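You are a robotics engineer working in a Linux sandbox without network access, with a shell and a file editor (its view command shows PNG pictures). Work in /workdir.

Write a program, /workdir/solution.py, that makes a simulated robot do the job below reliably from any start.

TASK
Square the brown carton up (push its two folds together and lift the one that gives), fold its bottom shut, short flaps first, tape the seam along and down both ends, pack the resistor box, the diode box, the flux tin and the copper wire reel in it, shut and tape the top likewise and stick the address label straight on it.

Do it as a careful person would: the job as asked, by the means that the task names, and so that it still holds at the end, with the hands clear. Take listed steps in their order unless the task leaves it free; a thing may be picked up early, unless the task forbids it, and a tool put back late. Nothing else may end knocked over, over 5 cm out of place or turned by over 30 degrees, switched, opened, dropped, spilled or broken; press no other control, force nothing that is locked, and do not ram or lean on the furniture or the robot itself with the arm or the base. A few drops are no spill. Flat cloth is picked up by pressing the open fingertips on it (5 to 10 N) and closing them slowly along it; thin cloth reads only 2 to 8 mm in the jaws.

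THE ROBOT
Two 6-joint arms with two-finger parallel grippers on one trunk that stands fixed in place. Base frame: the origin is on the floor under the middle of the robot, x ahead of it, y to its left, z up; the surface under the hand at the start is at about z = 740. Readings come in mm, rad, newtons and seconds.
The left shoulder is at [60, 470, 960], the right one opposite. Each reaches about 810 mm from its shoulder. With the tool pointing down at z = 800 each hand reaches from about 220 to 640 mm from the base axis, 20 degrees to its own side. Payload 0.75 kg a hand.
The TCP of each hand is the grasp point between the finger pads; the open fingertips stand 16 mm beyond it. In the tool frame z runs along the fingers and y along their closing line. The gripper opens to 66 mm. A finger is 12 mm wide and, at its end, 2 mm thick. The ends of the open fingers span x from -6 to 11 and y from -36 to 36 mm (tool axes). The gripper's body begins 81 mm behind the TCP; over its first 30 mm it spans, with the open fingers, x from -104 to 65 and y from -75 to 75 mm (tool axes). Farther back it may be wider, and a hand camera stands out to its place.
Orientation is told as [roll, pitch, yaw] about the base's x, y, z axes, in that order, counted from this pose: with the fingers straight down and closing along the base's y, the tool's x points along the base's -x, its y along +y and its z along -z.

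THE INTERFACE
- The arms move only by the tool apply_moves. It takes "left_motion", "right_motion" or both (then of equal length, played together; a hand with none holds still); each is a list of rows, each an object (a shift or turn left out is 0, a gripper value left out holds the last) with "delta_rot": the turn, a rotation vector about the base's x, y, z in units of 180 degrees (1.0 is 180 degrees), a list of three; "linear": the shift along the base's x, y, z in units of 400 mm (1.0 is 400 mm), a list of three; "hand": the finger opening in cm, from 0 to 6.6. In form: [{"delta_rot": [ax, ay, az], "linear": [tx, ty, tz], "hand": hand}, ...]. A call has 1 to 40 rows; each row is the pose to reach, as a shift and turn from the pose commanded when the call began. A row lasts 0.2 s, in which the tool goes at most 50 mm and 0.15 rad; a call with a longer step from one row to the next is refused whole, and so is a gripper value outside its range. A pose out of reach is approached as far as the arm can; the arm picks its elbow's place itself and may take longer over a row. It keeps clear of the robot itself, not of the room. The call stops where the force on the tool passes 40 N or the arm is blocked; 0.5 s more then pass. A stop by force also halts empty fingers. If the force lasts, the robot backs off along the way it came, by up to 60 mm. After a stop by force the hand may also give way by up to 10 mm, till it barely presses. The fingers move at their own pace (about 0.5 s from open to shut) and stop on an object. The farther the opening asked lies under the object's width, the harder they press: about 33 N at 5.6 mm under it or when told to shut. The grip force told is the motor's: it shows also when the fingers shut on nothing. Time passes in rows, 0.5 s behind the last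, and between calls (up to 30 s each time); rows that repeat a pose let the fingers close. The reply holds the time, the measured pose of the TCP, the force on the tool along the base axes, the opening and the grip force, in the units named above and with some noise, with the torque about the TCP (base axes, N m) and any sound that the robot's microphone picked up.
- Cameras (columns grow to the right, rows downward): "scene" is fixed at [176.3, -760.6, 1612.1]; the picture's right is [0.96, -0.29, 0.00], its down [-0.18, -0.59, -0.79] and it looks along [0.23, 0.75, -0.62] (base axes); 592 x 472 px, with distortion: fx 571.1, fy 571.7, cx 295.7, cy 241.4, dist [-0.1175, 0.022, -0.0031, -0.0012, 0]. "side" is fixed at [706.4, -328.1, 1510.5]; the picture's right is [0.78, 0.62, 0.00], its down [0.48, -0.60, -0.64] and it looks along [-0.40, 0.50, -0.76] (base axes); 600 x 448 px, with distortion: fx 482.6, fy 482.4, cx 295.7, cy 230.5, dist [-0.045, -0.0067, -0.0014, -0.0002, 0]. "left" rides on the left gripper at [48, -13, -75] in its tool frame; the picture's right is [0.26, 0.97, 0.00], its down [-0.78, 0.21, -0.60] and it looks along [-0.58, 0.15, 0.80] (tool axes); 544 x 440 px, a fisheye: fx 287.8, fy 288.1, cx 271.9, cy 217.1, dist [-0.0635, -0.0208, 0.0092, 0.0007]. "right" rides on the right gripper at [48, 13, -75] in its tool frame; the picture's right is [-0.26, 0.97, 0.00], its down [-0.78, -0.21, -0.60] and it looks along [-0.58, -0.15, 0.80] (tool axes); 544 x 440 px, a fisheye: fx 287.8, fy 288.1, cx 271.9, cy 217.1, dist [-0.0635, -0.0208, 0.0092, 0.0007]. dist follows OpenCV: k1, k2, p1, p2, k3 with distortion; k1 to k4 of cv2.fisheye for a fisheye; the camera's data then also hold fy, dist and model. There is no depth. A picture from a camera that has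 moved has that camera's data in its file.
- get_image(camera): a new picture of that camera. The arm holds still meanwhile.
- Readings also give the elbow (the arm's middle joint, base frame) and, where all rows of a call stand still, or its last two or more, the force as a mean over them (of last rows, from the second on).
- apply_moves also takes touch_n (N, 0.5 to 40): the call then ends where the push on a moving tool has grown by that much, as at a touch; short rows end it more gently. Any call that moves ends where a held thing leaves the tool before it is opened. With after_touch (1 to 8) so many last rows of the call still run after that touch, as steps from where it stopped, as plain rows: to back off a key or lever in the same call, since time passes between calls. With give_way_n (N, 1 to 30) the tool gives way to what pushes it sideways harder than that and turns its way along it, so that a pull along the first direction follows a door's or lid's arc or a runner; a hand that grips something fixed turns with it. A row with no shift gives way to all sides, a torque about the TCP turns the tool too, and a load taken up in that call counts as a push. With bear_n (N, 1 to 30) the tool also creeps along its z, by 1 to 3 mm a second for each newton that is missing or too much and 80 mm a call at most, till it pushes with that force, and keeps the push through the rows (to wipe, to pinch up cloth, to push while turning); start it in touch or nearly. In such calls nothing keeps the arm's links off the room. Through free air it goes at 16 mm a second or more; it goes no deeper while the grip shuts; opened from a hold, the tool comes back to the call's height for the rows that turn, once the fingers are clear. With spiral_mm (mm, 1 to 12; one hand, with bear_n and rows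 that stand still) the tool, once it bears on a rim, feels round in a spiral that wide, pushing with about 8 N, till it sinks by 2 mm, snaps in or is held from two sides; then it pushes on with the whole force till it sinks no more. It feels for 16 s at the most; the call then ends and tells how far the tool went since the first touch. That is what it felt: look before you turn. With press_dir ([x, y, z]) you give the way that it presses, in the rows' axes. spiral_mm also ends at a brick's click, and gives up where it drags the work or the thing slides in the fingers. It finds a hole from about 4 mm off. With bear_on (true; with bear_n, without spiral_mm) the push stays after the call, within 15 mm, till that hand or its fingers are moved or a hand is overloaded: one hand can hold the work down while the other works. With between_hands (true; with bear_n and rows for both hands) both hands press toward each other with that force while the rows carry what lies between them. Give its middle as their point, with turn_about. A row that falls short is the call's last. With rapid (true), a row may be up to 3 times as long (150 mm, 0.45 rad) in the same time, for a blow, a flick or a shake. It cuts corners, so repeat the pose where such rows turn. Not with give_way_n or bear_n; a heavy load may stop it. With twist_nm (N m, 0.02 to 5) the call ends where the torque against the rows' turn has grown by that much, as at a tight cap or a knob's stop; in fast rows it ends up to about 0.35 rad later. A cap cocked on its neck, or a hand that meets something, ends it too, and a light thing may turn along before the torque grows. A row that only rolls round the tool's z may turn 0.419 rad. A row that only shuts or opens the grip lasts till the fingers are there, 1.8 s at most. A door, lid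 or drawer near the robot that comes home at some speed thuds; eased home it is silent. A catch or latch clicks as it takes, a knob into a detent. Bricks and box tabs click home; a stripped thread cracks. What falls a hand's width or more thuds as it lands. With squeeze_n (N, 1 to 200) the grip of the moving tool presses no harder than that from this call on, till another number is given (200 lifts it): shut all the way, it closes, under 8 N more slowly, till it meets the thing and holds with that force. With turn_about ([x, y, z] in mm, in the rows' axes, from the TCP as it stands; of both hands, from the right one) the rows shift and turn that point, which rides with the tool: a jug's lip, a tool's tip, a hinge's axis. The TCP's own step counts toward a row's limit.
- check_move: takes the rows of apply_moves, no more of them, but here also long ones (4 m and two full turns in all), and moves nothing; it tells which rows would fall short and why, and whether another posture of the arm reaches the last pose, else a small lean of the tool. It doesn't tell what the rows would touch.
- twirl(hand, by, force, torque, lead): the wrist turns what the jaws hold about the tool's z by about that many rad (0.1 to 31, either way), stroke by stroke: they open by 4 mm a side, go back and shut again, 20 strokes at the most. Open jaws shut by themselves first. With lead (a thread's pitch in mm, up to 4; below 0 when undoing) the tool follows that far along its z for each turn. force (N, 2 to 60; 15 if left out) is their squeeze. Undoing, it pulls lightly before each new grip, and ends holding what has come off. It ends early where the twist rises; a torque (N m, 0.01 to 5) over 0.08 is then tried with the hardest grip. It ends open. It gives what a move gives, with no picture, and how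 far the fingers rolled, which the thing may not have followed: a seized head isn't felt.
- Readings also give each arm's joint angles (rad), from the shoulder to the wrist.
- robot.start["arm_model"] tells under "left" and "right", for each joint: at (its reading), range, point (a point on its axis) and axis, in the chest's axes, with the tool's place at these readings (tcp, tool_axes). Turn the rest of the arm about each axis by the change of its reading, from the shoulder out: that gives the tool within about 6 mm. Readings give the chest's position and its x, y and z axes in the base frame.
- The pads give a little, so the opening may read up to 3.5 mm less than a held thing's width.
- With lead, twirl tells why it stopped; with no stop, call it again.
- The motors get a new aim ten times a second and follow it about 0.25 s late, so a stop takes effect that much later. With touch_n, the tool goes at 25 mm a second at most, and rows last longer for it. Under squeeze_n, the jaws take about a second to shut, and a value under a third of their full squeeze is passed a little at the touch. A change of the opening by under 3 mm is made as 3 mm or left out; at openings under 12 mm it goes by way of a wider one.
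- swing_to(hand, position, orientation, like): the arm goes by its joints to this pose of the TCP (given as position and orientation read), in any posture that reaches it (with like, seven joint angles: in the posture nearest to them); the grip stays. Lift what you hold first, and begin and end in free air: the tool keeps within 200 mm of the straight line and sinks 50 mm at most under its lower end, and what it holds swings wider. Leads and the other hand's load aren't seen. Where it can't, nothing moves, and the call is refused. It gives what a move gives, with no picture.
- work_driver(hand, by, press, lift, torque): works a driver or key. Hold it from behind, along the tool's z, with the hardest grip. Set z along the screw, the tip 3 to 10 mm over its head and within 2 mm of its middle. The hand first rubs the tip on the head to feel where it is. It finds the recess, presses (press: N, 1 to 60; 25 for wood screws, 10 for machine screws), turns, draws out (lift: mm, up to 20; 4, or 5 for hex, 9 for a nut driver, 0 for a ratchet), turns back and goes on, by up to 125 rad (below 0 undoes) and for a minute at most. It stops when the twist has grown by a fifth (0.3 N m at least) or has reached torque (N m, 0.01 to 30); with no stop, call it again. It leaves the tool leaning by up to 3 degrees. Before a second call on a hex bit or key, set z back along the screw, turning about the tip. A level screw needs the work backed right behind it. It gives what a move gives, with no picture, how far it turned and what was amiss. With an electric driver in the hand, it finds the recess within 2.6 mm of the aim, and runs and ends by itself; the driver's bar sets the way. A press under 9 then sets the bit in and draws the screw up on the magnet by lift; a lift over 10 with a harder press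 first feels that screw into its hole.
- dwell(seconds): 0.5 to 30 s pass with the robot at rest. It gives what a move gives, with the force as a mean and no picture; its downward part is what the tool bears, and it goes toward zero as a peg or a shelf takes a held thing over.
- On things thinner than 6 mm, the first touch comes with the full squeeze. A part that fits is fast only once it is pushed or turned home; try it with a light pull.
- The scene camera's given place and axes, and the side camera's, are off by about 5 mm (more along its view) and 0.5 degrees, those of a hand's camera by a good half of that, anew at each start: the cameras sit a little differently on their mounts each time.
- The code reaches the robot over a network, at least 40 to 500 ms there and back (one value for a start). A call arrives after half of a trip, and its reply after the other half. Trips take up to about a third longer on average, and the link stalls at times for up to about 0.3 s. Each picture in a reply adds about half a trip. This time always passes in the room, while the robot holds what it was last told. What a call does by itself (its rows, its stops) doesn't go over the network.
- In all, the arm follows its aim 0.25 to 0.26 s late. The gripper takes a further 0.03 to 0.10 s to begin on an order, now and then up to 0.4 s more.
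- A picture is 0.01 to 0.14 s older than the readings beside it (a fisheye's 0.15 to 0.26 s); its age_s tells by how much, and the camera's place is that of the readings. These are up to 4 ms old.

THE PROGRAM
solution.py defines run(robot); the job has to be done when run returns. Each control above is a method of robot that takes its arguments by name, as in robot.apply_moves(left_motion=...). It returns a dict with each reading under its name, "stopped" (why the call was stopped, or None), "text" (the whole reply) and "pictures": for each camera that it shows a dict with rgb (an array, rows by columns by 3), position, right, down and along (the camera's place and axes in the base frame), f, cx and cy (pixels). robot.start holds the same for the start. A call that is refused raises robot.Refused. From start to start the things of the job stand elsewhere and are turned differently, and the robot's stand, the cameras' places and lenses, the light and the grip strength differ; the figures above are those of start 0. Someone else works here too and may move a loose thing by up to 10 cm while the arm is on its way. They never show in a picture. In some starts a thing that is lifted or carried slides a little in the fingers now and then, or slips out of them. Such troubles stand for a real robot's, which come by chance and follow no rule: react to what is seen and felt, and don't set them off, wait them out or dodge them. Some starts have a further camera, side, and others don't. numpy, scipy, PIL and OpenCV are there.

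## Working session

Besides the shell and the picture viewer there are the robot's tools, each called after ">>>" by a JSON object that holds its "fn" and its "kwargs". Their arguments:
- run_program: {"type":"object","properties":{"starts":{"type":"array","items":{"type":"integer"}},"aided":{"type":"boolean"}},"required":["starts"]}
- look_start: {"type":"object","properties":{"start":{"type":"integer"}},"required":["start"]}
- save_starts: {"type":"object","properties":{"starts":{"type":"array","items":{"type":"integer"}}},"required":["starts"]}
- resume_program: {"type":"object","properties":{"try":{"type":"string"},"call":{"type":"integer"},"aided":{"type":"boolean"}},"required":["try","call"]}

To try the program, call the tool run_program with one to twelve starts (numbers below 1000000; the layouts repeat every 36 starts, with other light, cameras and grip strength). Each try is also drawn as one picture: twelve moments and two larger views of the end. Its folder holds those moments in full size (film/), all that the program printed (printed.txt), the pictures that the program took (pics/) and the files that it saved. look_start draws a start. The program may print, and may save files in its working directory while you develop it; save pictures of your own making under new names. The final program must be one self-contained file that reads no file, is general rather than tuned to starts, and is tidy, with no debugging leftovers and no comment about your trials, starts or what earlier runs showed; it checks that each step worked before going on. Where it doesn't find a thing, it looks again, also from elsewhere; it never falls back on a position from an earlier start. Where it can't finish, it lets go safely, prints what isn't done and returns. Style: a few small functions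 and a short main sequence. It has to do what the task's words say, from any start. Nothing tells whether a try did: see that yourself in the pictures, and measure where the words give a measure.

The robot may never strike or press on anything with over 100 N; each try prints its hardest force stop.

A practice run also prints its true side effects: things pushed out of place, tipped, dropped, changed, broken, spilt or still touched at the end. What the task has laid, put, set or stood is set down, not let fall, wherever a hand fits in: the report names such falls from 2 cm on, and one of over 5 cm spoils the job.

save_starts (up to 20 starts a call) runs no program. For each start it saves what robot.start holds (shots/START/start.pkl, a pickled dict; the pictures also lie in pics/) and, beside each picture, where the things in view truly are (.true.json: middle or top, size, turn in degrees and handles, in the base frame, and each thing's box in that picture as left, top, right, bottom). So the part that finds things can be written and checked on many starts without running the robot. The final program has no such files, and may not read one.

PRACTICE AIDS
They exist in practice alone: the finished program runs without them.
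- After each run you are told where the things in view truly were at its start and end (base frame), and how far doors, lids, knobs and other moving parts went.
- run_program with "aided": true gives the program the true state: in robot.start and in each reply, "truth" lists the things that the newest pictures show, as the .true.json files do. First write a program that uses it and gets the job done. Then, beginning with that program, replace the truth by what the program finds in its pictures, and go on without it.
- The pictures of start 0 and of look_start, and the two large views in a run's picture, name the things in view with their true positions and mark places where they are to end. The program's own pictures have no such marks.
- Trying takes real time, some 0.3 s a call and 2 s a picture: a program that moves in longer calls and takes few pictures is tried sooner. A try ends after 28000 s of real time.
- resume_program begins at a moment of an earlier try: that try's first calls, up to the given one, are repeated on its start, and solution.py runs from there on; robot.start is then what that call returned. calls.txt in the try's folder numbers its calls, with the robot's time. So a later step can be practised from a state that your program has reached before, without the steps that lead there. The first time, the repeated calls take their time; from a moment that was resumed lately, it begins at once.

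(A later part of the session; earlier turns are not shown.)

```bash
cd /workdir; cat lab.py
```

```text
import numpy as np, json, pickle
from scipy.spatial.transform import Rotation as Ro
np.set_printoptions(precision=2,suppress=True,linewidth=170)
R0=np.diag([-1.,1,-1])
L,Rt='left','right'
X,Y,Z=np.eye(3)
def V(*a): return np.array(a,float)
def rot(axis,deg): return Ro.from_rotvec(np.array(axis,float)/np.linalg.norm(axis)*np.radians(deg)).as_matrix()
def aim(az,tilt,spin=0):
    "tool leaning by tilt from straight down toward azimuth az, then spun about its z"
    return rot(Z,az)@rot(Y,-tilt)@R0@rot(Z,spin)
def Rz(a): c,s=np.cos(a),np.sin(a); return np.array([[c,-s,0],[s,c,0],[0,0,1.]])
def Ry(a): c,s=np.cos(a),np.sin(a); return np.array([[c,0,s],[0,1.,0],[-s,0,c]])
def rv(R): return Ro.from_matrix(R).as_rotvec()
def mix(a,b,t): return a[0]+(b[0]-a[0])*t,Ro.from_rotvec(rv(b[1]@a[1].T)*t).as_matrix()@a[1]
def tip(p,R): return V(*p)-16*R[:,2],R
SG={L:-1,Rt:1}; SH={L:V(60,470,960),Rt:V(60,-470,960)}
LO=V(-3.054,-1.815,0.035,-3.054,-1.8326,-3.054); HI=V(3.054,1.2217,3.1067,3.054,2.199,3.054)
def chain(h,q):
    s=SG[h]; A=Rz(s*q[0]); B=A@Ry(q[1]); C=B@Ry(q[2]); D=C@Rz(s*q[3]); E=D@Ry(q[4]); R=E@Rz(s*q[5])
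    e=SH[h]+B@[60,0,300.]; w=e+C@[0,0,300.]
    return np.array([s*A[:,2],A[:,1],A[:,1],s*C[:,2],D[:,1],s*E[:,2]]),np.array([SH[h],SH[h],e,w,w,w]),w+R[:,2]*199.7,R
def fk(h,q): return chain(h,q)[2:]
def ik(h,p,R,near=None):
    s=SG[h]; w=np.array(p)-R[:,2]*199.7-SH[h]; a=np.arctan2(w[1],w[0]); r=np.hypot(w[0],w[1]); d=np.hypot(r,w[2]); U=np.hypot(60,300)
    c=(U*U+d*d-300**2)/(2*U*d)
    up=np.arctan2(r,w[2])-np.arccos(min(c,1)); q2=up-np.arctan2(60,300); f=np.arctan2(r-U*np.sin(up),w[2]-U*np.cos(up))
    if f<q2: f+=2*np.pi
    M=(Rz(a)@Ry(f)).T@R; b=np.arccos(np.clip(M[2,2],-1,1)); al=np.arctan2(M[1,2],M[0,2]); ga=np.arctan2(M[2,1],-M[2,0])
    return V(s*a,q2,f-q2,s*al,b,s*ga)
def margin(h,p,R,near=None):
    q=ik(h,p,R,near); return min((q-LO).min(),(HI-q).min(),q[2]-.3,q[4]-.15)
def gravity(h,q):
    a,o,p,R=chain(h,q); e,w=o[2],o[3]
    ms=[(0.8,.3*SH[h]+.7*e,1),(0.7,(e+w)/2,2),(0.8,w+R[:,2]*91-R[:,0]*8,4)]
    return V(*[sum(m*np.cross(x-o[j],-9.81e-3*Z)@a[j] for m,x,k in ms if k>=j) for j in range(6)])
SAG=V(0,.0036,.0015,.012,.008,0); FR0=V(.0024,.005,.005,.003,.0035,.002); FRG=V(0,.002,.0013,0,0,0)
KP=V(130,260,260,60,60,30)
class Arm:
    def __init__(s,bot,h):
        s.bot,s.h=bot,h; s.off=np.zeros(6); s.edge=np.zeros((2,6)); s.dir=np.zeros(6); s.push=np.zeros(3); s.load=np.zeros(3); s.where=V(0,0,16); s.cmd=s.reading(); s.adopt()
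    def reading(s): r=s.bot.last; return V(*r[s.h+'_position']),Ro.from_euler('xyz',r[s.h+'_orientation']).as_matrix()@R0
    def joints(s): return np.delete(s.bot.last[s.h+'_joint angles'],2)
    def pose(s):
        q=s.joints(); (p,R),(p0,Ra),(p1,Rb)=s.reading(),fk(s.h,q),fk(s.h,q+s.off)
        return p+p1-p0,Rb@Ra.T@R
    def tip(s): p,R=s.pose(); return p+16*R[:,2]
    def force(s): return V(*s.bot.last[s.h+'_ft_force'])
    def width(s): return s.bot.last[s.h+'_gripper_width']
    def adopt(s): s.goal=s.pose(); s.q=s.joints()+s.off
    def order(s,pose):
        q=ik(s.h,*pose,s.q); s.dir=np.clip(s.dir+(q-s.q)/.004,-1,1); s.q,s.goal=q,pose; g=gravity(s.h,q)
        if (margin(s.h,*pose,q)<0 or abs(q[4])<.12) and s.bot.warn: print('UNREACH',s.h,pose[0],q); s.bot.warn-=1
        lead=-SAG*g+s.dir*(FR0+FRG*abs(g))+(s.edge[0]*(1-s.dir)+s.edge[1]*(1+s.dir))/2
        a,o,p0,Ra=chain(s.h,q); lead+=(np.cross(a,p0+16*Ra[:,2]-o)@s.push+np.cross(a,p0+Ra@s.where-o)@s.load)/1000/KP; p1,Rb=fk(s.h,q-s.off+lead)
        return pose[0]+p1-p0,Rb@Ra.T@pose[1]
    def error(s): p,R=s.pose(); return s.goal[0]-p,rv(s.goal[1]@R.T)
    def learn(s):
        a,o,p,_=chain(s.h,s.q); J=np.vstack([np.cross(a,p-o).T,200*a.T]); d,w=s.error()
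        e=J.T@np.linalg.solve(J@J.T+400*np.eye(6),np.r_[d,200*w])
        for j in np.flatnonzero(abs(e)>.0015):
            k=int(e[j]>0); was=s.dir[j]; s.dir[j]=np.sign(e[j])
            if was*s.dir[j]>.5: s.edge[k,j]+=e[j]
            else: s.edge[1-k,j]+=e[j]*abs(was); s.edge[k,j]+=.5*e[j]
        s.edge=np.clip(s.edge,-.04,.04)
def steps(a,b,mm,rad): return int(max(1,np.ceil(np.linalg.norm(b[0]-a[0])/mm),np.ceil(np.linalg.norm(rv(b[1]@a[1].T))/rad)))
class Bot:
    def __init__(s,robot):
        s.r=robot; s.last=dict(robot.start); s.warn=3; s.told=set(); s.log=[]; s.arm={h:Arm(s,h) for h in (L,Rt)}; s.l,s.rt=s.arm[L],s.arm[Rt]
    def move(s,paths,grip={},mm=30,rad=.11,hold=0,**kw):
        rows={h:[s.arm[h].cmd] for h in paths}
        for way in zip(*paths.values()):
            a={h:s.arm[h].goal for h in paths}; b=dict(zip(paths,way)); n=max(steps(a[h],b[h],mm,rad) for h in paths)
            for i in range(1,n+1):
                c={h:s.arm[h].order(mix(a[h],b[h],i/n)) for h in paths}; m=max(steps(rows[h][-1],c[h],48,.145) for h in paths)
                for h in paths: last=rows[h][-1]; rows[h]+=[mix(last,c[h],k/m) for k in range(1,m+1)]
        for h in paths: rows[h]=rows[h][1:]+rows[h][-1:]*hold
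        for i in range(0,len(rows[h]),40):
            args={}; was={h:s.arm[h].cmd for h in paths}
            for h in paths:
                p0,Ra=was[h]; part=rows[h][i:i+40]; s.arm[h].cmd=part[-1]
                args[h+'_motion']=[dict(linear=list((p-p0)/400),delta_rot=list(rv(R@Ra.T)/np.pi),**({'hand':grip[h]/10} if h in grip else {})) for p,R in part]
            rep=s.r.apply_moves(**args,**kw); s.last.update(rep); why=rep['stopped'] or ' '.join(x for x in rep['text'].split('\n') if 'out of reach' in x or 'short' in x)
            for x in rep['text'].split('\n'):
                if not x.startswith(('left_','right_','t:','chest','truth','stopped')) and 'joints allow' not in x and x not in s.told: s.told.add(x); print('TEXT',x[:150])
            s.log.append(({h:a.cmd for h,a in s.arm.items()},{k:v for k,v in s.last.items() if k not in('pictures','text','truth')}))
            if why:
                print('STOP',why); s.stops=getattr(s,'stops',0)+1
                if s.stops>3: raise RuntimeError('stops')
                for h in paths: s.anchor(h)
                return why
    def settle(s,*hs,tol=1.5,n=4):
        for _ in range(n):
            off=[h for h in hs if np.linalg.norm(s.arm[h].error()[0])>tol or np.linalg.norm(s.arm[h].error()[1])>.012]
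            if not off: return
            for h in off: s.arm[h].learn()
            s.move({h:[s.arm[h].goal] for h in off},hold=1)
    def go(s,h,*way,w=None,fix=False,**kw):
        why=s.move({h:list(way)},{} if w is None else {h:w},**kw)
        if fix and not why: s.settle(h)
        return why
    def swing(s,goals,grip={},**kw):
        "free-air travel, straight in joint space"
        q={h:(s.arm[h].q,ik(h,*goals[h],s.arm[h].q)) for h in goals}; n=int(max(abs(b-a).max() for a,b in q.values())/.12)+1
        return s.move({h:[fk(h,a+(b-a)*i/n) for i in range(1,n+1)] for h,(a,b) in q.items()},grip,mm=45,rad=.14,**kw)
    def anchor(s,h,push=np.zeros(3)):
        "make the commanded pose known"
        a=s.arm[h]; a.adopt(); a.dir*=0; a.push=push; a.cmd=p,R=a.order(a.goal); rep=s.r.swing_to(hand=h,position=list(p),orientation=list(Ro.from_matrix(R@R0).as_euler('xyz')),like=s.last[h+'_joint angles']); s.last.update(rep)
    def by(s,h,d,**kw): p,R=s.arm[h].goal; return s.go(h,(p+V(*d),R),**kw)
    def grip(s,h,w,**kw): s.go(h,s.arm[h].goal,w=w,hold=2,**kw)
    def pic(s,*cs):
        for c in cs: s.last.update(s.r.get_image(camera=c))
    def dwell(s,t): s.last.update(s.r.dwell(seconds=t))
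    def st(s,tag='',hands=(L,Rt),things=None):
        o=f"{tag} t{s.last['t']:.0f}"; I=lambda v:','.join('%d'%round(x) for x in v)
        for h in hands: a=s.arm[h]; o+=f" |{h[0]} {I(a.tip())} e{I(a.error()[0])} F{I(a.force())} w{a.width():.0f}"
        o+=' |'
        for t in sorted(s.last.get('truth',[]),key=lambda t:t['name']):
            n=t['name']
            if 'flap' in n and abs(t['now'])>=1: o+=' '+''.join(w[0] for w in n.split()[2:4])+'%d'%t['now']
            elif 'left wall' in n or 'right wall' in n: o+=' %sw%d@'%(n[13],t['now'])+I(t['centre'])
            elif n=='brown carton' or things and things in n: o+=f" [{n[-6:]} {I(t.get('centre',t.get('top')))} y{t.get('yaw')} t{t.get('tilt')}]"
        print(o)
    def truth(s,name): return next((t for t in s.last['truth'] if t['name'].endswith(name)),None)
    def keep(s): pickle.dump(s.log,open('log.pkl','wb'))
def lab13(robot):
    g=Bot(robot); g.l.off=np.radians([1.91,0.95,-0.3,-4.03,-1.8,2.12]); g.rt.off=np.radians([0.34,0.65,0.3,-2.65,0.33,-4.77])
    for h in (L,Rt): g.anchor(h)
    return g
CAMP={L:V(48,-13,-75),Rt:V(48,13,-75)}
CAMR={L:np.array([[0.26,0.97,0],[-0.78,0.21,-0.60],[-0.58,0.15,0.80]]).T,Rt:np.array([[-0.26,0.97,0],[-0.78,-0.21,-0.60],[-0.58,-0.15,0.80]]).T}
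MOUNT={L:V(-2.1,-.2,-4.9),Rt:V(-.4,-.8,.5)}
def snap(g,h,name):
    "picture of a hand camera with the corrected pose"
    import cv2
    g.pic(h); d=dict(g.last['pictures'][h]); rgb=d.pop('rgb'); a=g.arm[h]; (p,R),(p1,R1)=a.reading(),a.pose(); T=R1@R.T
    d['position']=p1+T@(V(*d['position'])-p)+R1@MOUNT[h]
    for k in ('right','down','along'): d[k]=T@V(*d[k])
    cv2.imwrite(name+'.png',rgb[...,::-1]); json.dump({k:(np.array(v).tolist() if k!='truth' else 0) for k,v in d.items()},open(name+'.json','w'))
def gunst(g,tag=''):
    t=g.truth('tape gun'); p,R=g.l.pose()
    if t is None: print(tag,'no gun'); return
    print(tag,'t%.0f'%g.last['t'],'tcp',p.round(),'F',g.l.force().round(),'T',V(*g.last['left_wrist_torque']),'w%.1f f%.0f'%(g.l.width(),g.last['left_finger_force']),'gun c',((V(*t['centre'])-p)@R).round(),'h',((V(*t['handles'][0])-p)@R).round(),t['yaw'],t['tilt'])
def gunrel(g):
    "roller centre and gun axes (u,v,w columns) in the tool frame, from truth"
    t=g.truth('tape gun'); p,R=g.l.pose(); c=(V(*t['centre'])-p)@R; h=(V(*t['handles'][0])-p)@R; d=c-h
    a=np.arctan2(d[2],-d[0]); b=np.arcsin(d[1]/np.linalg.norm(d))-np.arctan2(17,93)
    G=rot(Y,np.degrees(a))@R0@rot(Z,np.degrees(b))
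    return c+G@V(142.5,-51.5,0),G,np.degrees(a),np.degrees(b)
def gunst(g,tag=''):
    if g.truth('tape gun') is None: print(tag,'no gun'); return
    r,G,a,b=gunrel(g); p,R=g.l.pose(); I=lambda v:','.join('%d'%round(x) for x in v)
    print(tag,'t%.0f'%g.last['t'],'roller',I(p+R@r),'rel',I(r),'a%.0f b%.0f'%(a,b),'e',I(g.l.error()[0]),'F',I(g.l.force()),'T',I(100*V(*g.last['left_wrist_torque'])),'w%.1f f%.0f'%(g.l.width(),g.last['left_finger_force']))
def takegun(g,x0=358,y0=532,rel=90):
    R=aim(0,0)
    g.go(L,tip((x0,y0,860),R),w=45); g.go(L,tip((x0,y0,790),R),fix=True); g.go(L,tip((x0,y0,752),R),mm=10,fix=True)
    g.grip(L,0); g.l.push=V(0,0,3); c=V(596,y0,740); d=V(x0,y0,768)-c
    g.go(L,*[(c+rot(Y,a)@d,aim(0,t)) for a,t in ((10,0),(20,15),(30,30),(40,rel-40),(50,rel-50),(60,rel-60),(68,rel-68))],mm=15); g.l.push=V(0,0,4.5)
    g.by(L,(-20,0,40),mm=10,hold=1); gunst(g,'taken')
def gunpose(rel,p,lean=0,az=0):
    "tool pose that puts the roller at p, the gun leaning back (toward its blade) by lean; trailing side toward +y turned by az"
    W=rot(Z,az)@rot(X,-lean)@np.array([[0,0,1],[0,1,0],[-1,0,0.]]); R=W@rel[1].T
    return V(*p)-R@rel[0],R
def at(p,R,local): return V(*p)-R@V(*local),R
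def frame(g):
    "carton centre and axes (columns: toward top flaps, toward left wall, third) from truth"
    seen={}
    for c in ('side','scene',None):
        seen.update({t['name']:t for t in g.last.get('truth',[])})
        if 'brown carton left wall' in seen and 'brown carton right wall' in seen or c is None: break
        g.pic(c)
    l,r=seen['brown carton left wall'],seen['brown carton right wall']; u=V(*l['centre'])-V(*r['centre']); u/=np.linalg.norm(u); a=-V(*l['axis'])
    return (V(*l['centre'])+V(*r['centre']))/2,np.array([a,u,np.cross(a,u)]).T
def see(g,*cams):
    d={}
    for c in cams: g.pic(c); d.update({t['name'].replace('brown carton ',''):t for t in g.last['truth']})
    return d
def hold13(robot,load=4.5):
    "resume with the right hand left pressing as it is"
    g=Bot(robot); g.l.off=np.radians([1.91,0.95,-0.3,-4.03,-1.8,2.12]); g.rt.off=np.radians([0.34,0.65,0.3,-2.65,0.33,-4.77]); g.anchor(L,V(0,0,load)); g.rt.adopt(); g.rt.cmd=g.rt.order(g.rt.goal); return g
def gunsay(g,tag,c,W):
    g.pic('side'); r,G,a,b=gunrel(g); p,R=g.l.pose(); t=g.truth('brown carton'); txt=[x for x in g.last['text'].split('\n') if 'sound' in x.lower() or 'heard' in x.lower()]
    print(tag,((p+R@r-c)@W).round(),'a%.0f b%.0f'%(a,b),'F',g.l.force().round(),'T%.2f'%g.last['left_wrist_torque'][0],t['centre'][:2],t['yaw'],[g.truth(n)['now'] for n in ('front bottom flap','back bottom flap') if g.truth(n)],*txt)
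```

```bash
cd /workdir; cat work.py; echo ------; cat e25.py; echo -----; cat e24.py; echo ----; cat e23.py; echo ----; cat e9.py
```

```text
def box(g,side=0):
    c,A=frame(g); u=A[:,1]*np.sign(A[:,1]@V(1,.5,0)); a=np.degrees(np.arctan2(u[1],u[0])); W=rot(Z,a); t=g.truth('brown carton')
    if side: d=(V(*t['centre'])-c)@W; c=c+W@V(d[0]*side*np.sign(d[1]),side*(abs(d[1])-77),0)
    print('carton',c.round(),round(a,1)); return c,W
PARK={L:tip((330,400,1060),aim(-30,15)),Rt:tip((300,-80,1020),aim(60,45))}
def stand_path(c,yaw,to,az,beta=15,pitch=15):
    T0=rot(Z,beta)@np.array([Y,Z,X]).T; T=T0@rot(X,pitch); G=V(-100,-25,77); W=rot(Z,yaw)
    pre=[tip(c+W@(G+V(0,0,6)-d*rot(Z,beta)@X),W@T) for d in (70,0)]; way=[]
    for phi,f,k in ((0,0,0),(20,.15,0),(40,.4,.05),(60,.7,.2),(75,.9,.45),(85,1,.7),(90,1,1)):
        t=np.radians(phi); q=c*(1-f)+V(to[0],to[1],0)*f; q[2]=740+79*np.cos(t)+126*np.sin(t)+15; W=rot(Z,yaw*(1-k)+(az+90)*k)@rot(Y,phi)
        way.append(tip(q+W@(G+V(0,0,6*(1-f))),W@T0@rot(X,pitch*(1-k))))
    return pre,way,tip(q+W@G-17*Z,W@T0)
def standup(g,to,az):
    c,A=frame(g); u=A[:,1]; pre,way,end=stand_path(c,np.degrees(np.arctan2(-u[0],u[1])),to,az)
    g.go(Rt,PARK[Rt]); g.swing({L:tip((300,250,1060),aim(-10,30,-90))},{L:60}); g.swing({L:(pre[0][0]+50*Z,pre[0][1])}); g.go(L,pre[0],fix=True)
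    g.go(L,pre[1],mm=12,fix=True); g.grip(L,0); g.st('grip',(L,))
    g.go(L,*way,mm=15); g.settle(L); g.st('up',(L,)); g.go(L,end,mm=5,rad=.05,hold=1); g.st('set',(L,))
def push_pose(c,W,h,s,y,R):
    def P(al,off=5):
        a=np.radians(al); r=58; return {h:tip(c+W@V(s*(110-r*np.sin(a)+off*np.cos(a)),y,47+r*np.cos(a)+off*np.sin(a)),W@R)}
    return P
def short_pose(c,W,al,off=5):
    a=np.radians(al); r=np.interp(al,(0,60,100),(62,58,48)); o={}
    for h,s,R in ((L,1,aim(0,-10)),(Rt,-1,aim(0,58))):
        o[h]=tip(c+W@V(s*(110-r*np.sin(a)+off*np.cos(a)),0,47+r*np.cos(a)+off*np.sin(a)),W@R)
    return o
def long_pose(c,W,al,off=5,x=-45):
    a=np.radians(al); r=np.interp(al,(0,90),(62,46)); o={}
    for h,s,R in ((L,1,aim(-90,28)),(Rt,-1,aim(90,60))):
        o[h]=tip(c+W@V(x,s*(75-r*np.sin(a)+off*np.cos(a)),51+r*np.cos(a)+off*np.sin(a)),W@R)
    return o
def up(P,dz): return {h:(p+dz*Z,R) for h,(p,R) in P.items()}
def fold(g,Q,A,hands=(L,Rt),w=60):
    P=lambda *a:{h:Q(*a)[h] for h in hands}; way=lambda A,*a:{h:[P(x,*a)[h] for x in A] for h in hands}
    g.swing(up(P(A[0],45),60),{h:w for h in hands}); g.move(way(A[:1],45)); g.move(way(A[:1],25)); g.settle(*hands)
    for k in (A[:1],A[1:2],A[2:4],A[4:]): g.move(way(k),mm=8,hold=1); g.st('a%d'%k[-1],hands)
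    g.dwell(2); g.move(way((70,45),10),mm=8); g.move({h:[up(P(30,35),50)[h]] for h in hands}); g.st('off',hands)
def vice_pose(c,W,dz=0): return tip(c+W@V(-30,-77,96+dz),W@aim(0,48))
def vice(g,c,W):
    g.swing({Rt:vice_pose(c,W,70)},{Rt:50}); g.go(Rt,vice_pose(c,W,45),fix=True); g.go(Rt,vice_pose(c,W),mm=12,fix=True); g.grip(Rt,0); g.st('vice',(Rt,))
def crease_pose(c,W,s,inn,z): return tip(c+W@V(s*(109.5-inn),-22,47+z),W@aim(-90,10))
def crease(g,c,W,s,meanwhile=None,w=10):
    P=lambda inn,z:crease_pose(c,W,s,inn,z)
    g.swing({L:P(12,100)},{L:66}); g.go(L,P(12,55),fix=True); g.go(L,P(8,10),P(3,-27),mm=10,hold=1)
    g.go(L,P(3,-27),w=w,hold=5); g.st('shut',(L,))
    meanwhile() if meanwhile else g.dwell(5)
    g.go(L,P(3,-27),w=66,hold=3); g.go(L,P(8,0),P(10,25),mm=5); g.go(L,P(10,100)); g.st('rest',(L,))
def shorts(g,c,W):
    A=(0,15,35,55,75,92)
    fold(g,push_pose(c,W,Rt,-1,50,aim(20,50)),A,(Rt,),0); vice(g,c,W); g.go(L,g.l.goal,w=40,hold=2); g.by(L,(0,0,80))
    fold(g,push_pose(c,W,L,1,-48,aim(-90,20)),A,(L,),0); c,W=box(g)
    crease(g,c,W,1); g.go(Rt,g.rt.goal,w=40,hold=2); g.by(Rt,(0,0,70)); g.swing({Rt:PARK[Rt]}); crease(g,*box(g),-1)
def hold_pose(c,W,z,x=-20,az=35,tilt=52): return at(c+W@V(x,0,55+z),W@aim(az,tilt),(7,0,16))
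def hold(g,c,W,F=14,**k):
    P=lambda z:hold_pose(c,W,z,**k)
    g.swing({Rt:P(80)},{Rt:62}); g.go(Rt,P(55),fix=True); g.go(Rt,P(2),mm=8); g.rt.push=V(0,0,-F); g.go(Rt,P(-3),hold=3); g.st('held',(Rt,))
def take(g,x0=358,y0=532,tilt=74):
    R=aim(0,0); g.swing({L:tip((x0,y0-20,930),R)},{L:45})
    g.go(L,tip((x0,y0,790),R),fix=True); g.go(L,tip((x0,y0,752),R),mm=10,fix=True)
    g.grip(L,0); g.l.push=V(0,0,3); c=V(596,y0,740); d=V(x0,y0,768)-c
    g.go(L,*[(c+rot(Y,a)@d,aim(0,t)) for a,t in ((10,0),(20,5),(30,10),(40,15),(50,20),(60,20),(68,20))],mm=15); g.l.push=V(0,0,4.5)
    g.go(L,(V(480,500,1100),aim(-15,20)),(V(440,400,1190),aim(-55,35)),(V(440,400,1200),aim(-55,tilt)),mm=20,hold=2); g.go(L,(V(470,380,1190),aim(-63,tilt-24)),mm=20,fix=True); g.pic('side'); gunst(g,'taken')
def gunsay(g,tag,c,W,pic=True):
    txt=[x for x in g.last['text'].split('\n') if 'heard' in x.lower()]
    if pic: g.pic('side')
    r,G,a,b=gunrel(g); p,R=g.l.pose(); t=g.truth('brown carton'); I=lambda v:','.join('%d'%round(x) for x in v)
    print(tag,I((p+R@r-c)@W),'a%.0f b%.0f'%(a,b),'e',I(g.l.error()[0]@W),'F',I(g.l.force()@W),'T%.2f'%(V(*g.last['left_wrist_torque'])@W)[1],I(t['centre']) if t else '',t and t['yaw'],*txt)
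def tape(g,c,W,part=9):
    az=np.degrees(np.arctan2(W[1,0],W[0,0])); rel=gunrel(g); top=c+55*Z; say=lambda t:gunsay(g,t,top,W)
    P=lambda x,z,lean:gunpose(rel,top+W@V(x,0,z),lean,az-90)
    g.go(L,P(165,30,22),P(150,-50,22),mm=20,fix=True); say('pre'); rel=gunrel(g)
    for x,z in ((125,-50),(98,-48),(98,-20),(98,4)): g.go(L,P(x,z,22),mm=4,hold=2); say((x,z))
    g.go(L,P(130,4,22),P(125,25,20),P(108,22,18),mm=6,hold=1); say('corner'); g.go(L,P(108,11,18),mm=3); g.l.push=V(0,0,-4.5); g.go(L,P(108,11,18),hold=4); say('down')
    g.go(L,P(45,11,12),mm=5,hold=1); say('laid')
    g.rt.push=V(0,0,0); g.by(Rt,(0,0,30)); g.go(Rt,hold_pose(c+W@V(0,-130,0),W,60,az=60,tilt=60)); say('free')
    g.go(L,P(0,11,0),P(-50,11,-15),mm=6); say('mid'); g.go(L,P(-108,11,-35),mm=6,hold=1); say('end')
    H=lambda z:hold_pose(c+W@V(0,-35,0),W,z,x=10,az=60,tilt=60)
    g.go(Rt,H(30),fix=True); g.go(Rt,H(2),mm=6); g.rt.push=V(0,0,-16); g.go(Rt,H(-3),hold=3); g.st('held',(Rt,))
    g.l.push=V(0,0,4.5); g.go(L,P(-110,20,-40),P(-135,20,-48),P(-138,-5,-48),mm=6,fix=True); say('round')
    for x,z in ((-125,-5),(-105,-5),(-105,-30),(-105,-55)): g.go(L,P(x,z,-48),mm=4,hold=2); say((x,z))
    g.go(L,P(-112,-55,-28),mm=4,rad=.05,hold=2); say('cut'); g.go(L,P(-150,-50,-35),mm=5,hold=1); say('off'); g.go(L,P(-170,40,-35),mm=8,hold=1); say('up')
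------
def run(robot):
    g=hold13(robot); g.anchor(Rt); g.pic('side'); c,W=box(g); g.told|={'heard: rip','heard: rip, rip','heard: rip, rip, rip'}
    az=np.degrees(np.arctan2(W[1,0],W[0,0])); rel=gunrel(g); top=c+55*Z; say=lambda t:gunsay(g,t,top,W); g.l.where=rel[0]; snap(g,L,'left0'); snap(g,Rt,'right0')
    P=lambda x,z,lean,y=0:gunpose(rel,top+W@V(x,y,z),lean,az-90)
    H=lambda z:hold_pose(c+W@V(0,-35,0),W,z,x=15,az=60,tilt=60)
    g.swing({Rt:H(60)}); g.go(Rt,H(30),fix=True); g.go(Rt,H(2),mm=6); g.rt.push=V(0,0,-16); g.go(Rt,H(-3),hold=3); g.st('held',(Rt,))
    g.go(L,P(-60,60,-20),P(-160,40,-50),P(-150,-20,-56),fix=True); say('pre'); rel=gunrel(g); snap(g,L,'left1'); snap(g,Rt,'right1')
    for y in (8,0):
      for x in (-125,-110,-100):
        g.go(L,P(x,-12,-56,y),mm=4,hold=2); say((x,y))
      g.go(L,P(-100,-28,-56,y),mm=4,hold=2); say('dn'); snap(g,L,'left2')
      g.go(L,P(-150,-20,-56),mm=6,fix=True); say('pre'); rel=gunrel(g)
    g.go(L,P(-150,35,-40),P(-70,30,-30),fix=True); rel=gunrel(g); g.go(L,P(-70,11,-30),mm=3,hold=1); say('on'); g.l.load=V(0,0,-9); g.go(L,P(-70,11,-30),hold=3); say('press'); snap(g,L,'left3')
    for x in (-85,-100,-110): g.go(L,P(x,11,-35),mm=4,hold=1); say(x)
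    g.l.load=V(0,0,0); g.go(L,P(-140,30,-35),mm=5,hold=1); say('off');g.go(L,P(-170,90,-35),mm=5,hold=1); say('off')
    g.rt.push=V(0,0,0); g.by(Rt,(0,-30,60)); g.swing({Rt:PARK[Rt]}); g.go(L,(V(400,400,1200),aim(-63,35))); g.pic('side','scene')
-----
def run(robot):
    g=hold13(robot); g.pic('side'); c,W=box(g); g.told.add('heard: rip')
    az=np.degrees(np.arctan2(W[1,0],W[0,0])); rel=gunrel(g); top=c+55*Z; say=lambda t:gunsay(g,t,top,W)
    P=lambda x,z,lean:gunpose(rel,top+W@V(x,0,z),lean,az-90)
    g.go(L,P(140,20,8),P(140,-45,17),mm=20,fix=True); say('pre'); rel=gunrel(g); print(g.l.joints())
    for x in (110,103,96,89,82,75,68):
        g.go(L,P(x,-44,17),P(x,-38,17),mm=4,hold=2); heard='heard' in g.last['text']; say((x,round(g.l.width(),1)))
        if heard: break
    x-=4
    for z in (-25,-10,5,12,18,24): g.go(L,P(x,z,17),mm=4,hold=1); say((x,z))
    g.l.push=V(0,0,-4.5); g.go(L,P(x-5,11,17),hold=3); say('down'); g.go(L,P(30,11,5),mm=4,hold=1); say('laid')
----
def run(robot):
    g=lab13(robot); standup(g,(375,190),27); g.pic('side'); shorts(g,*box(g,1)); c,W=box(g)
    fold(g,lambda *a:long_pose(c,W,*a),(0,15,35,55,70,85)); g.swing({L:PARK[L]})
    hold(g,*box(g)); g.pic('side')
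----
def slide(g):
    R=aim(0,0)
    g.go(L,tip((440,270,800),R),w=66); g.go(L,tip((440,270,765),R),fix=True); g.l.push=V(0,0,-10)
    g.go(L,tip((440,270,748),R),mm=5,hold=1)
    g.go(L,tip((365,270,748),R),mm=8,hold=1); g.l.push=V(0,0,0); g.by(L,(0,0,60))
def square(g,w=18,wl=6):
    xl,y,_=g.truth('left wall')['centre']; y+=75; yr=y-370
    LP=lambda y,z,t=28,wl=wl:at((xl,y,z),aim(-90,t,-90),(3,-wl/2-2,16)); RP=lambda y,z:at((xl,y,z),aim(85,30,90),(3,w/2+2,16))
    zl,zr=733+(wl+4)*np.sin(np.radians(28)),735+(w+4)*.5
    g.swing({L:LP(y+15,800),Rt:RP(yr-15,800)},{L:wl,Rt:w})
    g.move({L:[LP(y+12,765)],Rt:[RP(yr-12,765)]},hold=1); g.settle(L,Rt)
    g.l.push=V(0,0,-3); g.rt.push=V(0,0,-3)
    g.move({L:[LP(y+8,zl)],Rt:[RP(yr-8,zr)]},mm=6,hold=1); pass
    g.l.push=V(0,-5,-3); g.rt.push=V(0,5,-3)
    g.move({L:[LP(y-2,zl)],Rt:[RP(yr+2,zr)]},mm=4,hold=1); g.st('in'); zl+=2; zr+=2
    def pose(h,th,P,tl=28):
        t=np.radians(th); D=np.sqrt(220**2+150**2+2*220*150*np.cos(t)); d=V(0,-np.sqrt(D*D-h*h),h)/D
        g.l.push=P*d*V(1,1,0); g.rt.push=-P*d*V(1,1,.5)
        return {L:[LP(yr-D*d[1],zl,tl)],Rt:[RP(yr+1,zr+h)]}
    for a in [(22,2,6),(22,2,9),(22,2,12),(22,2,15),(22,2,18),(22,2,21)]:
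        g.move(pose(*a),mm=8,hold=1); print(a[2],end=' ')
        if g.truth('left wall')['now']>5: break
    else: return
    zl+=4
    for a in [(45,18,8),(75,30,6),(108,47,4),(130,62,3),(143,75,3,36),(145,87,3,45)]: g.move(pose(*a),mm=8,hold=1)
    g.rt.push=V(0,2,-10); g.go(Rt,RP(yr+3,zr+140),hold=1); g.st('hold')
    g.l.push=V(0,0,0); g.by(L,(0,30,30)); g.by(L,(0,100,150)); p=g.rt.goal[0]+g.rt.goal[1]@V(3,w/2+2,16)
    C=lambda th:V(0,-150*np.cos(np.radians(th)),150*np.sin(np.radians(th))-150)
    arc=lambda th,dz=0:at(p+C(th)+dz*Z,aim(np.interp(th,(90,135),(85,68)),np.interp(th,(90,135),(30,46)),90),(3,np.interp(th,(110,135),(w/2+2,w/4)),16))
    for th in (100,110,120,128,135,138):
        g.rt.push=V(0,3,np.interp(th,(100,135),(-10,-4))); g.go(Rt,arc(th),mm=8); g.st('o%d'%th,(Rt,))
    g.rt.push=V(0,0,0)
    for th in (125,110,100,90,82): g.go(Rt,arc(th,np.interp(th,(90,125),(12,6))),mm=8); g.st('b%d'%th,(Rt,))
    g.by(Rt,(-10,-30,30)); g.st('free')
def run(robot):
    g=lab13(robot); g.pic('side'); slide(g); square(g); g.pic('side')
```

```bash
cd /workdir; sed -i "s/c,W=box(g); g.told|=/c,W=V(362,196,866),rot(Z,31.8); g.told|=/" e25.py; ./mk.sh e25.py; cat last.py; cat mk.sh
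```

```text
import sys,glob,cv2,numpy as np
# last.py cam n scale [crop]: montage of last n pictures of that camera in the newest run
d=sorted(glob.glob('runs/*'))[-1]; cam,n,s=sys.argv[1],int(sys.argv[2]),float(sys.argv[3]); c=[int(x) for x in sys.argv[4:8]]
fs=sorted(glob.glob(d+'/pics/*_%s.png'%cam))[-n:] or sorted(glob.glob(d+'/%s*.png'%cam))[-n:]; ims=[]
for f in fs:
    im=cv2.imread(f)
    if c: im=im[c[1]:c[3],c[0]:c[2]]
    im=cv2.resize(im,None,fx=s,fy=s,interpolation=cv2.INTER_CUBIC if s>1 else cv2.INTER_AREA); cv2.putText(im,f.split('/')[-1][:-4],(2,12),0,.45,(0,255,255)); ims.append(im)
k=max(1,min(len(ims),1850//ims[0].shape[1])); k=int(np.ceil(len(ims)/np.ceil(len(ims)/k))); ims+=[ims[0]*0]*(-len(ims)%k)
cv2.imwrite('v/a.png',np.vstack([np.hstack(ims[i:i+k]) for i in range(0,len(ims),k)]))
#!/bin/bash
cat lab.py work.py $1 > solution.py
```

>>> {"fn": "resume_program", "kwargs": {"try": "060_start13", "call": 227, "aided": true}}

```text
start 13: the program crashed; ended at 408 s after 40 calls; force stops 0; side effects: pc carton front bottom is still touched; pc gun is still touched; picture: runs/062_start13/film.png
truly, at the start (base frame, mm): resistor box middle [296.0, 14.0, 755.0], turned 74.0 degrees; brown carton inside top [395.0, 345.0, 818.0], turned -90.0 degrees; diode box middle [450.0, 29.0, 754.0], turned 63.0 degrees; flux tin middle [406.0, -80.0, 753.0], turned -90.0 degrees; copper wire reel middle [320.0, -96.0, 756.0], turned -90.0 degrees; address label middle [545.0, -25.0, 815.0], turned -90.0 degrees; brown carton left bottom flap middle [355.0, 380.0, 748.0], turned to 0.0 degrees (shut 90.0, open 0.0); brown carton front bottom flap middle [351.0, 345.0, 742.0], turned to 0.0 degrees (shut 90.0, open 0.0); brown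 carton left wall middle [440.0, 380.0, 748.0], turned to 2.0 degrees (shut 90.0, open 0.0); brown carton back bottom flap middle [351.0, 195.0, 751.0], turned to 0.0 degrees (shut 90.0, open 0.0); brown carton right bottom flap middle [355.0, 160.0, 744.0], turned to -0.0 degrees (shut 90.0, open 0.0); red tape gun middle [443.0, 550.0, 769.0], turned 0.0 degrees; brown carton left top flap middle [525.0, 380.0, 748.0], turned to 0.0 degrees (shut 90.0, open 0.0); black banana plug middle [329.0, -191.0, 746.0], turned 90.0 degrees; brown carton front top flap middle [529.0, 345.0, 742.0], turned to 0.0 degrees (shut 90.0, open 0.0); brown carton back wall middle [440.0, 195.0, 751.0], turned to 178.0 degrees (shut 90.0, open 0.0)
truly, at the end (base frame, mm): brown carton middle [407.0, 133.0, 866.0], turned 31.0 degrees; resistor box middle [296.0, 14.0, 755.0], turned 74.0 degrees; brown carton inside top [367.0, 198.0, 911.0], turned 31.0 degrees; diode box middle [450.0, 29.0, 754.0], turned 63.0 degrees; flux tin middle [406.0, -80.0, 753.0], turned -90.0 degrees; copper wire reel middle [320.0, -96.0, 756.0], turned -90.0 degrees; address label middle [545.0, -25.0, 815.0], turned -90.0 degrees; brown carton front bottom flap middle [387.0, 165.0, 917.0], turned to 90.5 degrees (shut 90.0, open 0.0); brown carton back bottom flap middle [352.0, 234.0, 917.0], turned to 89.8 degrees (shut 90.0, open 0.0); brown carton left bottom flap middle [307.0, 160.0, 910.0], turned to 95.1 degrees (shut 90.0, open 0.0); brown carton right bottom flap middle [431.0, 239.0, 910.0], turned to 94.1 degrees (shut 90.0, open 0.0); red tape gun middle [161.0, 71.0, 1024.0], turned 32.0 degrees; brown carton back wall middle [332.0, 267.0, 866.0], turned to 92.3 degrees (shut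 90.0, open 0.0); brown carton left wall middle [274.0, 142.0, 866.0], turned to 87.7 degrees (shut 90.0, open 0.0); brown carton right wall middle [465.0, 258.0, 866.0], turned to 87.7 degrees (shut 90.0, open 0.0); brown carton front top flap middle [406.0, 133.0, 778.0], turned to 1.5 degrees (shut 90.0, open 0.0)
truly, parts that move: brown carton left bottom flap turns from 90 (shut) to 0 (open) degrees: 0 at the start, 0 to 95.1 on the way, 95.1 at the end; brown carton front bottom flap turns from 90 (shut) to 0 (open) degrees: 0 at the start, 0 to 90.5 on the way, 90.5 at the end; brown carton left wall turns from 90 (shut) to 0 (open) degrees: 2 at the start, 2 to 87.7 on the way, 87.7 at the end; brown carton back bottom flap turns from 90 (shut) to 0 (open) degrees: 0 at the start, 0 to 90.1 on the way, 89.8 at the end; brown carton right bottom flap turns from 90 (shut) to 0 (open) degrees: -0 at the start, -0 to 94.1 on the way, 94.1 at the end; brown carton left top flap turns from 90 (shut) to 0 (open) degrees: 0 at the start, 0 to 0 on the way, 0 at the end; brown carton front top flap turns from 90 (shut) to 0 (open) degrees: 0 at the start, 0 to 1.5 on the way, 1.5 at the end; brown carton back wall turns from 90 (shut) to 0 (open) degrees: 178 at the start, 92.3 to 178 on the way, 92.3 at the end
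24 b-2 e 1,0,0 F -1,-1,-7 T0.46 400,129,866 32.0
(-125, 8) -126,6,-12 a124 b-2 e 0,1,-2 F -6,-6,-4 T0.55 400,129,866 32.0
(-110, 8) -125,-5,-25 a122 b-5 e 2,1,-2 F -7,-3,-4 T0.71 400,129,866 32.0
(-100, 8) -126,-3,-29 a122 b-6 e 8,-1,-2 F -11,-4,-3 T1.33 400,129,866 32.0 heard: rip
dn -125,-4,-45 a122 b-6 e 7,0,-2 F -7,0,-1 T1.34 400,129,866 32.0 heard: rip
pre -161,-10,-33 a122 b-6 e 0,0,0 F 5,4,-6 T0.53 400,129,866 32.0
(-125, 0) -126,-1,-11 a122 b-6 e 0,1,-2 F -8,-5,-5 T0.95 400,129,866 32.0
(-110, 0) -125,-4,-14 a122 b-6 e 9,-2,-3 F -14,-4,-3 T1.53 401,129,866 32.0 heard: rip
(-100, 0) -118,-3,-17 a122 b-6 e 11,-3,-2 F -15,-3,-3 T1.70 406,132,866 31.0
dn -117,-7,-34 a121 b-6 e 10,-2,-2 F -10,1,0 T1.68 407,133,866 31.0 heard: rip
TEXT left hand out of reach, approached as far as the arm can: row 2 (row 2: the arm would meet the robot's body; short by 3.0 mm and 0.0 rad)
STOP left hand out of reach, approached as far as the arm can: row 2 (row 2: the arm would meet the robot's body; short by 3.0 mm and 0.0 rad)
Traceback (most recent call last):
  File "solution.py", line 276, in run
    g.go(L,P(-150,-20,-56),mm=6,fix=True); say('pre'); rel=gunrel(g)
    ~~~~^^^^^^^^^^^^^^^^^^^^^^^^^^^^^^^^^
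  File "solution.py", line 100, in go
    if fix and not why: s.settle(h)
                        ~~~~~~~~^^^
  File "solution.py", line 97, in settle
    s.move({h:[s.arm[h].goal] for h in off},hold=1)
    ~~~~~~^^^^^^^^^^^^^^^^^^^^^^^^^^^^^^^^^^^^^^^^^
  File "solution.py", line 90, in move
    for h in paths: s.anchor(h)
                    ~~~~~~~~^^^
  File "solution.py", line 108, in anchor
    a=s.arm[h]; a.adopt(); a.dir*=0; a.push=push; a.cmd=p,R=a.order(a.goal); rep=s.r.swing_to(hand=h,position=list(p),orientation=list(Ro.from_matrix(R@R0).as_euler('xyz')),like=s.last[h+'_joint angles']); s.last.update(rep)
                                                                                 ~~~~~~~~~~~~^^^^^^^^^^^^^^^^^^^^^^^^^^^^^^^^^^^^^^^^^^^^^^^^^^^^^^^^^^^^^^^^^^^^^^^^^^^^^^^^^^^^^^^^^^^^^^^^^^^^^^^^^^^^^^^
Refused: it found no way there; nothing moved
```

View /workdir/runs/062_start13/film.png

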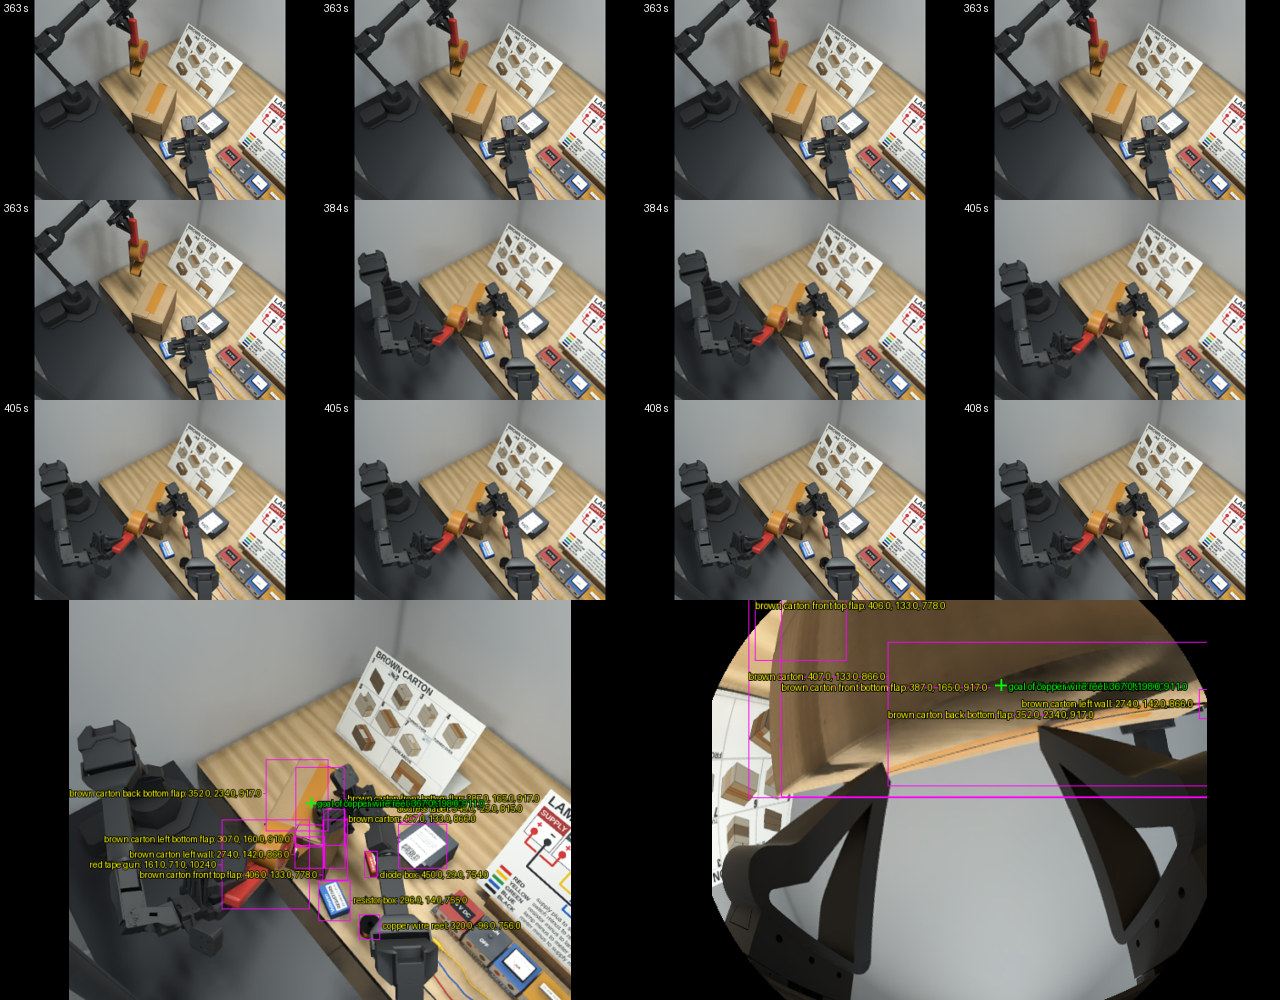

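```bash
cd /workdir; cat runs/062_start13/printed.txt | head -20; ls runs/062_start13; python3 - <<'E'
import cv2,glob,numpy as np
fs=sorted(glob.glob('runs/062_start13/left*.png'))+sorted(glob.glob('runs/062_start13/right*.png'))
ims=[cv2.imread(f) for f in fs]; ims+=[ims[0]*0]*(6-len(ims))
cv2.imwrite('v/a.png',np.vstack([np.hstack(ims[:3]),np.hstack(ims[3:6])])); print(fs)
E
```

```text
held t374 |r 392,176,924 e1,2,0 F1,4,22 w62 | [carton 400,129,866 y32.0 t90] bb90 fb90 ft1 lb95 lw87@267,137,866 rb94 rw87@457,255,866
pre -147,-1,-16 a124 b-2 e 1,0,0 F -1,-1,-7 T0.46 400,129,866 32.0
(-125, 8) -126,6,-12 a124 b-2 e 0,1,-2 F -6,-6,-4 T0.55 400,129,866 32.0
(-110, 8) -125,-5,-25 a122 b-5 e 2,1,-2 F -7,-3,-4 T0.71 400,129,866 32.0
(-100, 8) -126,-3,-29 a122 b-6 e 8,-1,-2 F -11,-4,-3 T1.33 400,129,866 32.0 heard: rip
dn -125,-4,-45 a122 b-6 e 7,0,-2 F -7,0,-1 T1.34 400,129,866 32.0 heard: rip
pre -161,-10,-33 a122 b-6 e 0,0,0 F 5,4,-6 T0.53 400,129,866 32.0
(-125, 0) -126,-1,-11 a122 b-6 e 0,1,-2 F -8,-5,-5 T0.95 400,129,866 32.0
(-110, 0) -125,-4,-14 a122 b-6 e 9,-2,-3 F -14,-4,-3 T1.53 401,129,866 32.0 heard: rip
(-100, 0) -118,-3,-17 a122 b-6 e 11,-3,-2 F -15,-3,-3 T1.70 406,132,866 31.0
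dn -117,-7,-34 a121 b-6 e 10,-2,-2 F -10,1,0 T1.68 407,133,866 31.0 heard: rip
TEXT left hand out of reach, approached as far as the arm can: row 2 (row 2: the arm would meet the robot's body; short by 3.0 mm and 0.0 rad)
STOP left hand out of reach, approached as far as the arm can: row 2 (row 2: the arm would meet the robot's body; short by 3.0 mm and 0.0 rad)
Traceback (most recent call last):
  File "solution.py", line 276, in run
    g.go(L,P(-150,-20,-56),mm=6,fix=True); say('pre'); rel=gunrel(g)
calls.txt
film
film.png
left0.json
left0.png
left1.json
left1.png
left2.json
left2.png
pics
printed.txt
right0.json
right0.png
right1.json
right1.png
solution.py
['runs/062_start13/left0.png', 'runs/062_start13/left1.png', 'runs/062_start13/left2.png', 'runs/062_start13/right0.png', 'runs/062_start13/right1.png']
```

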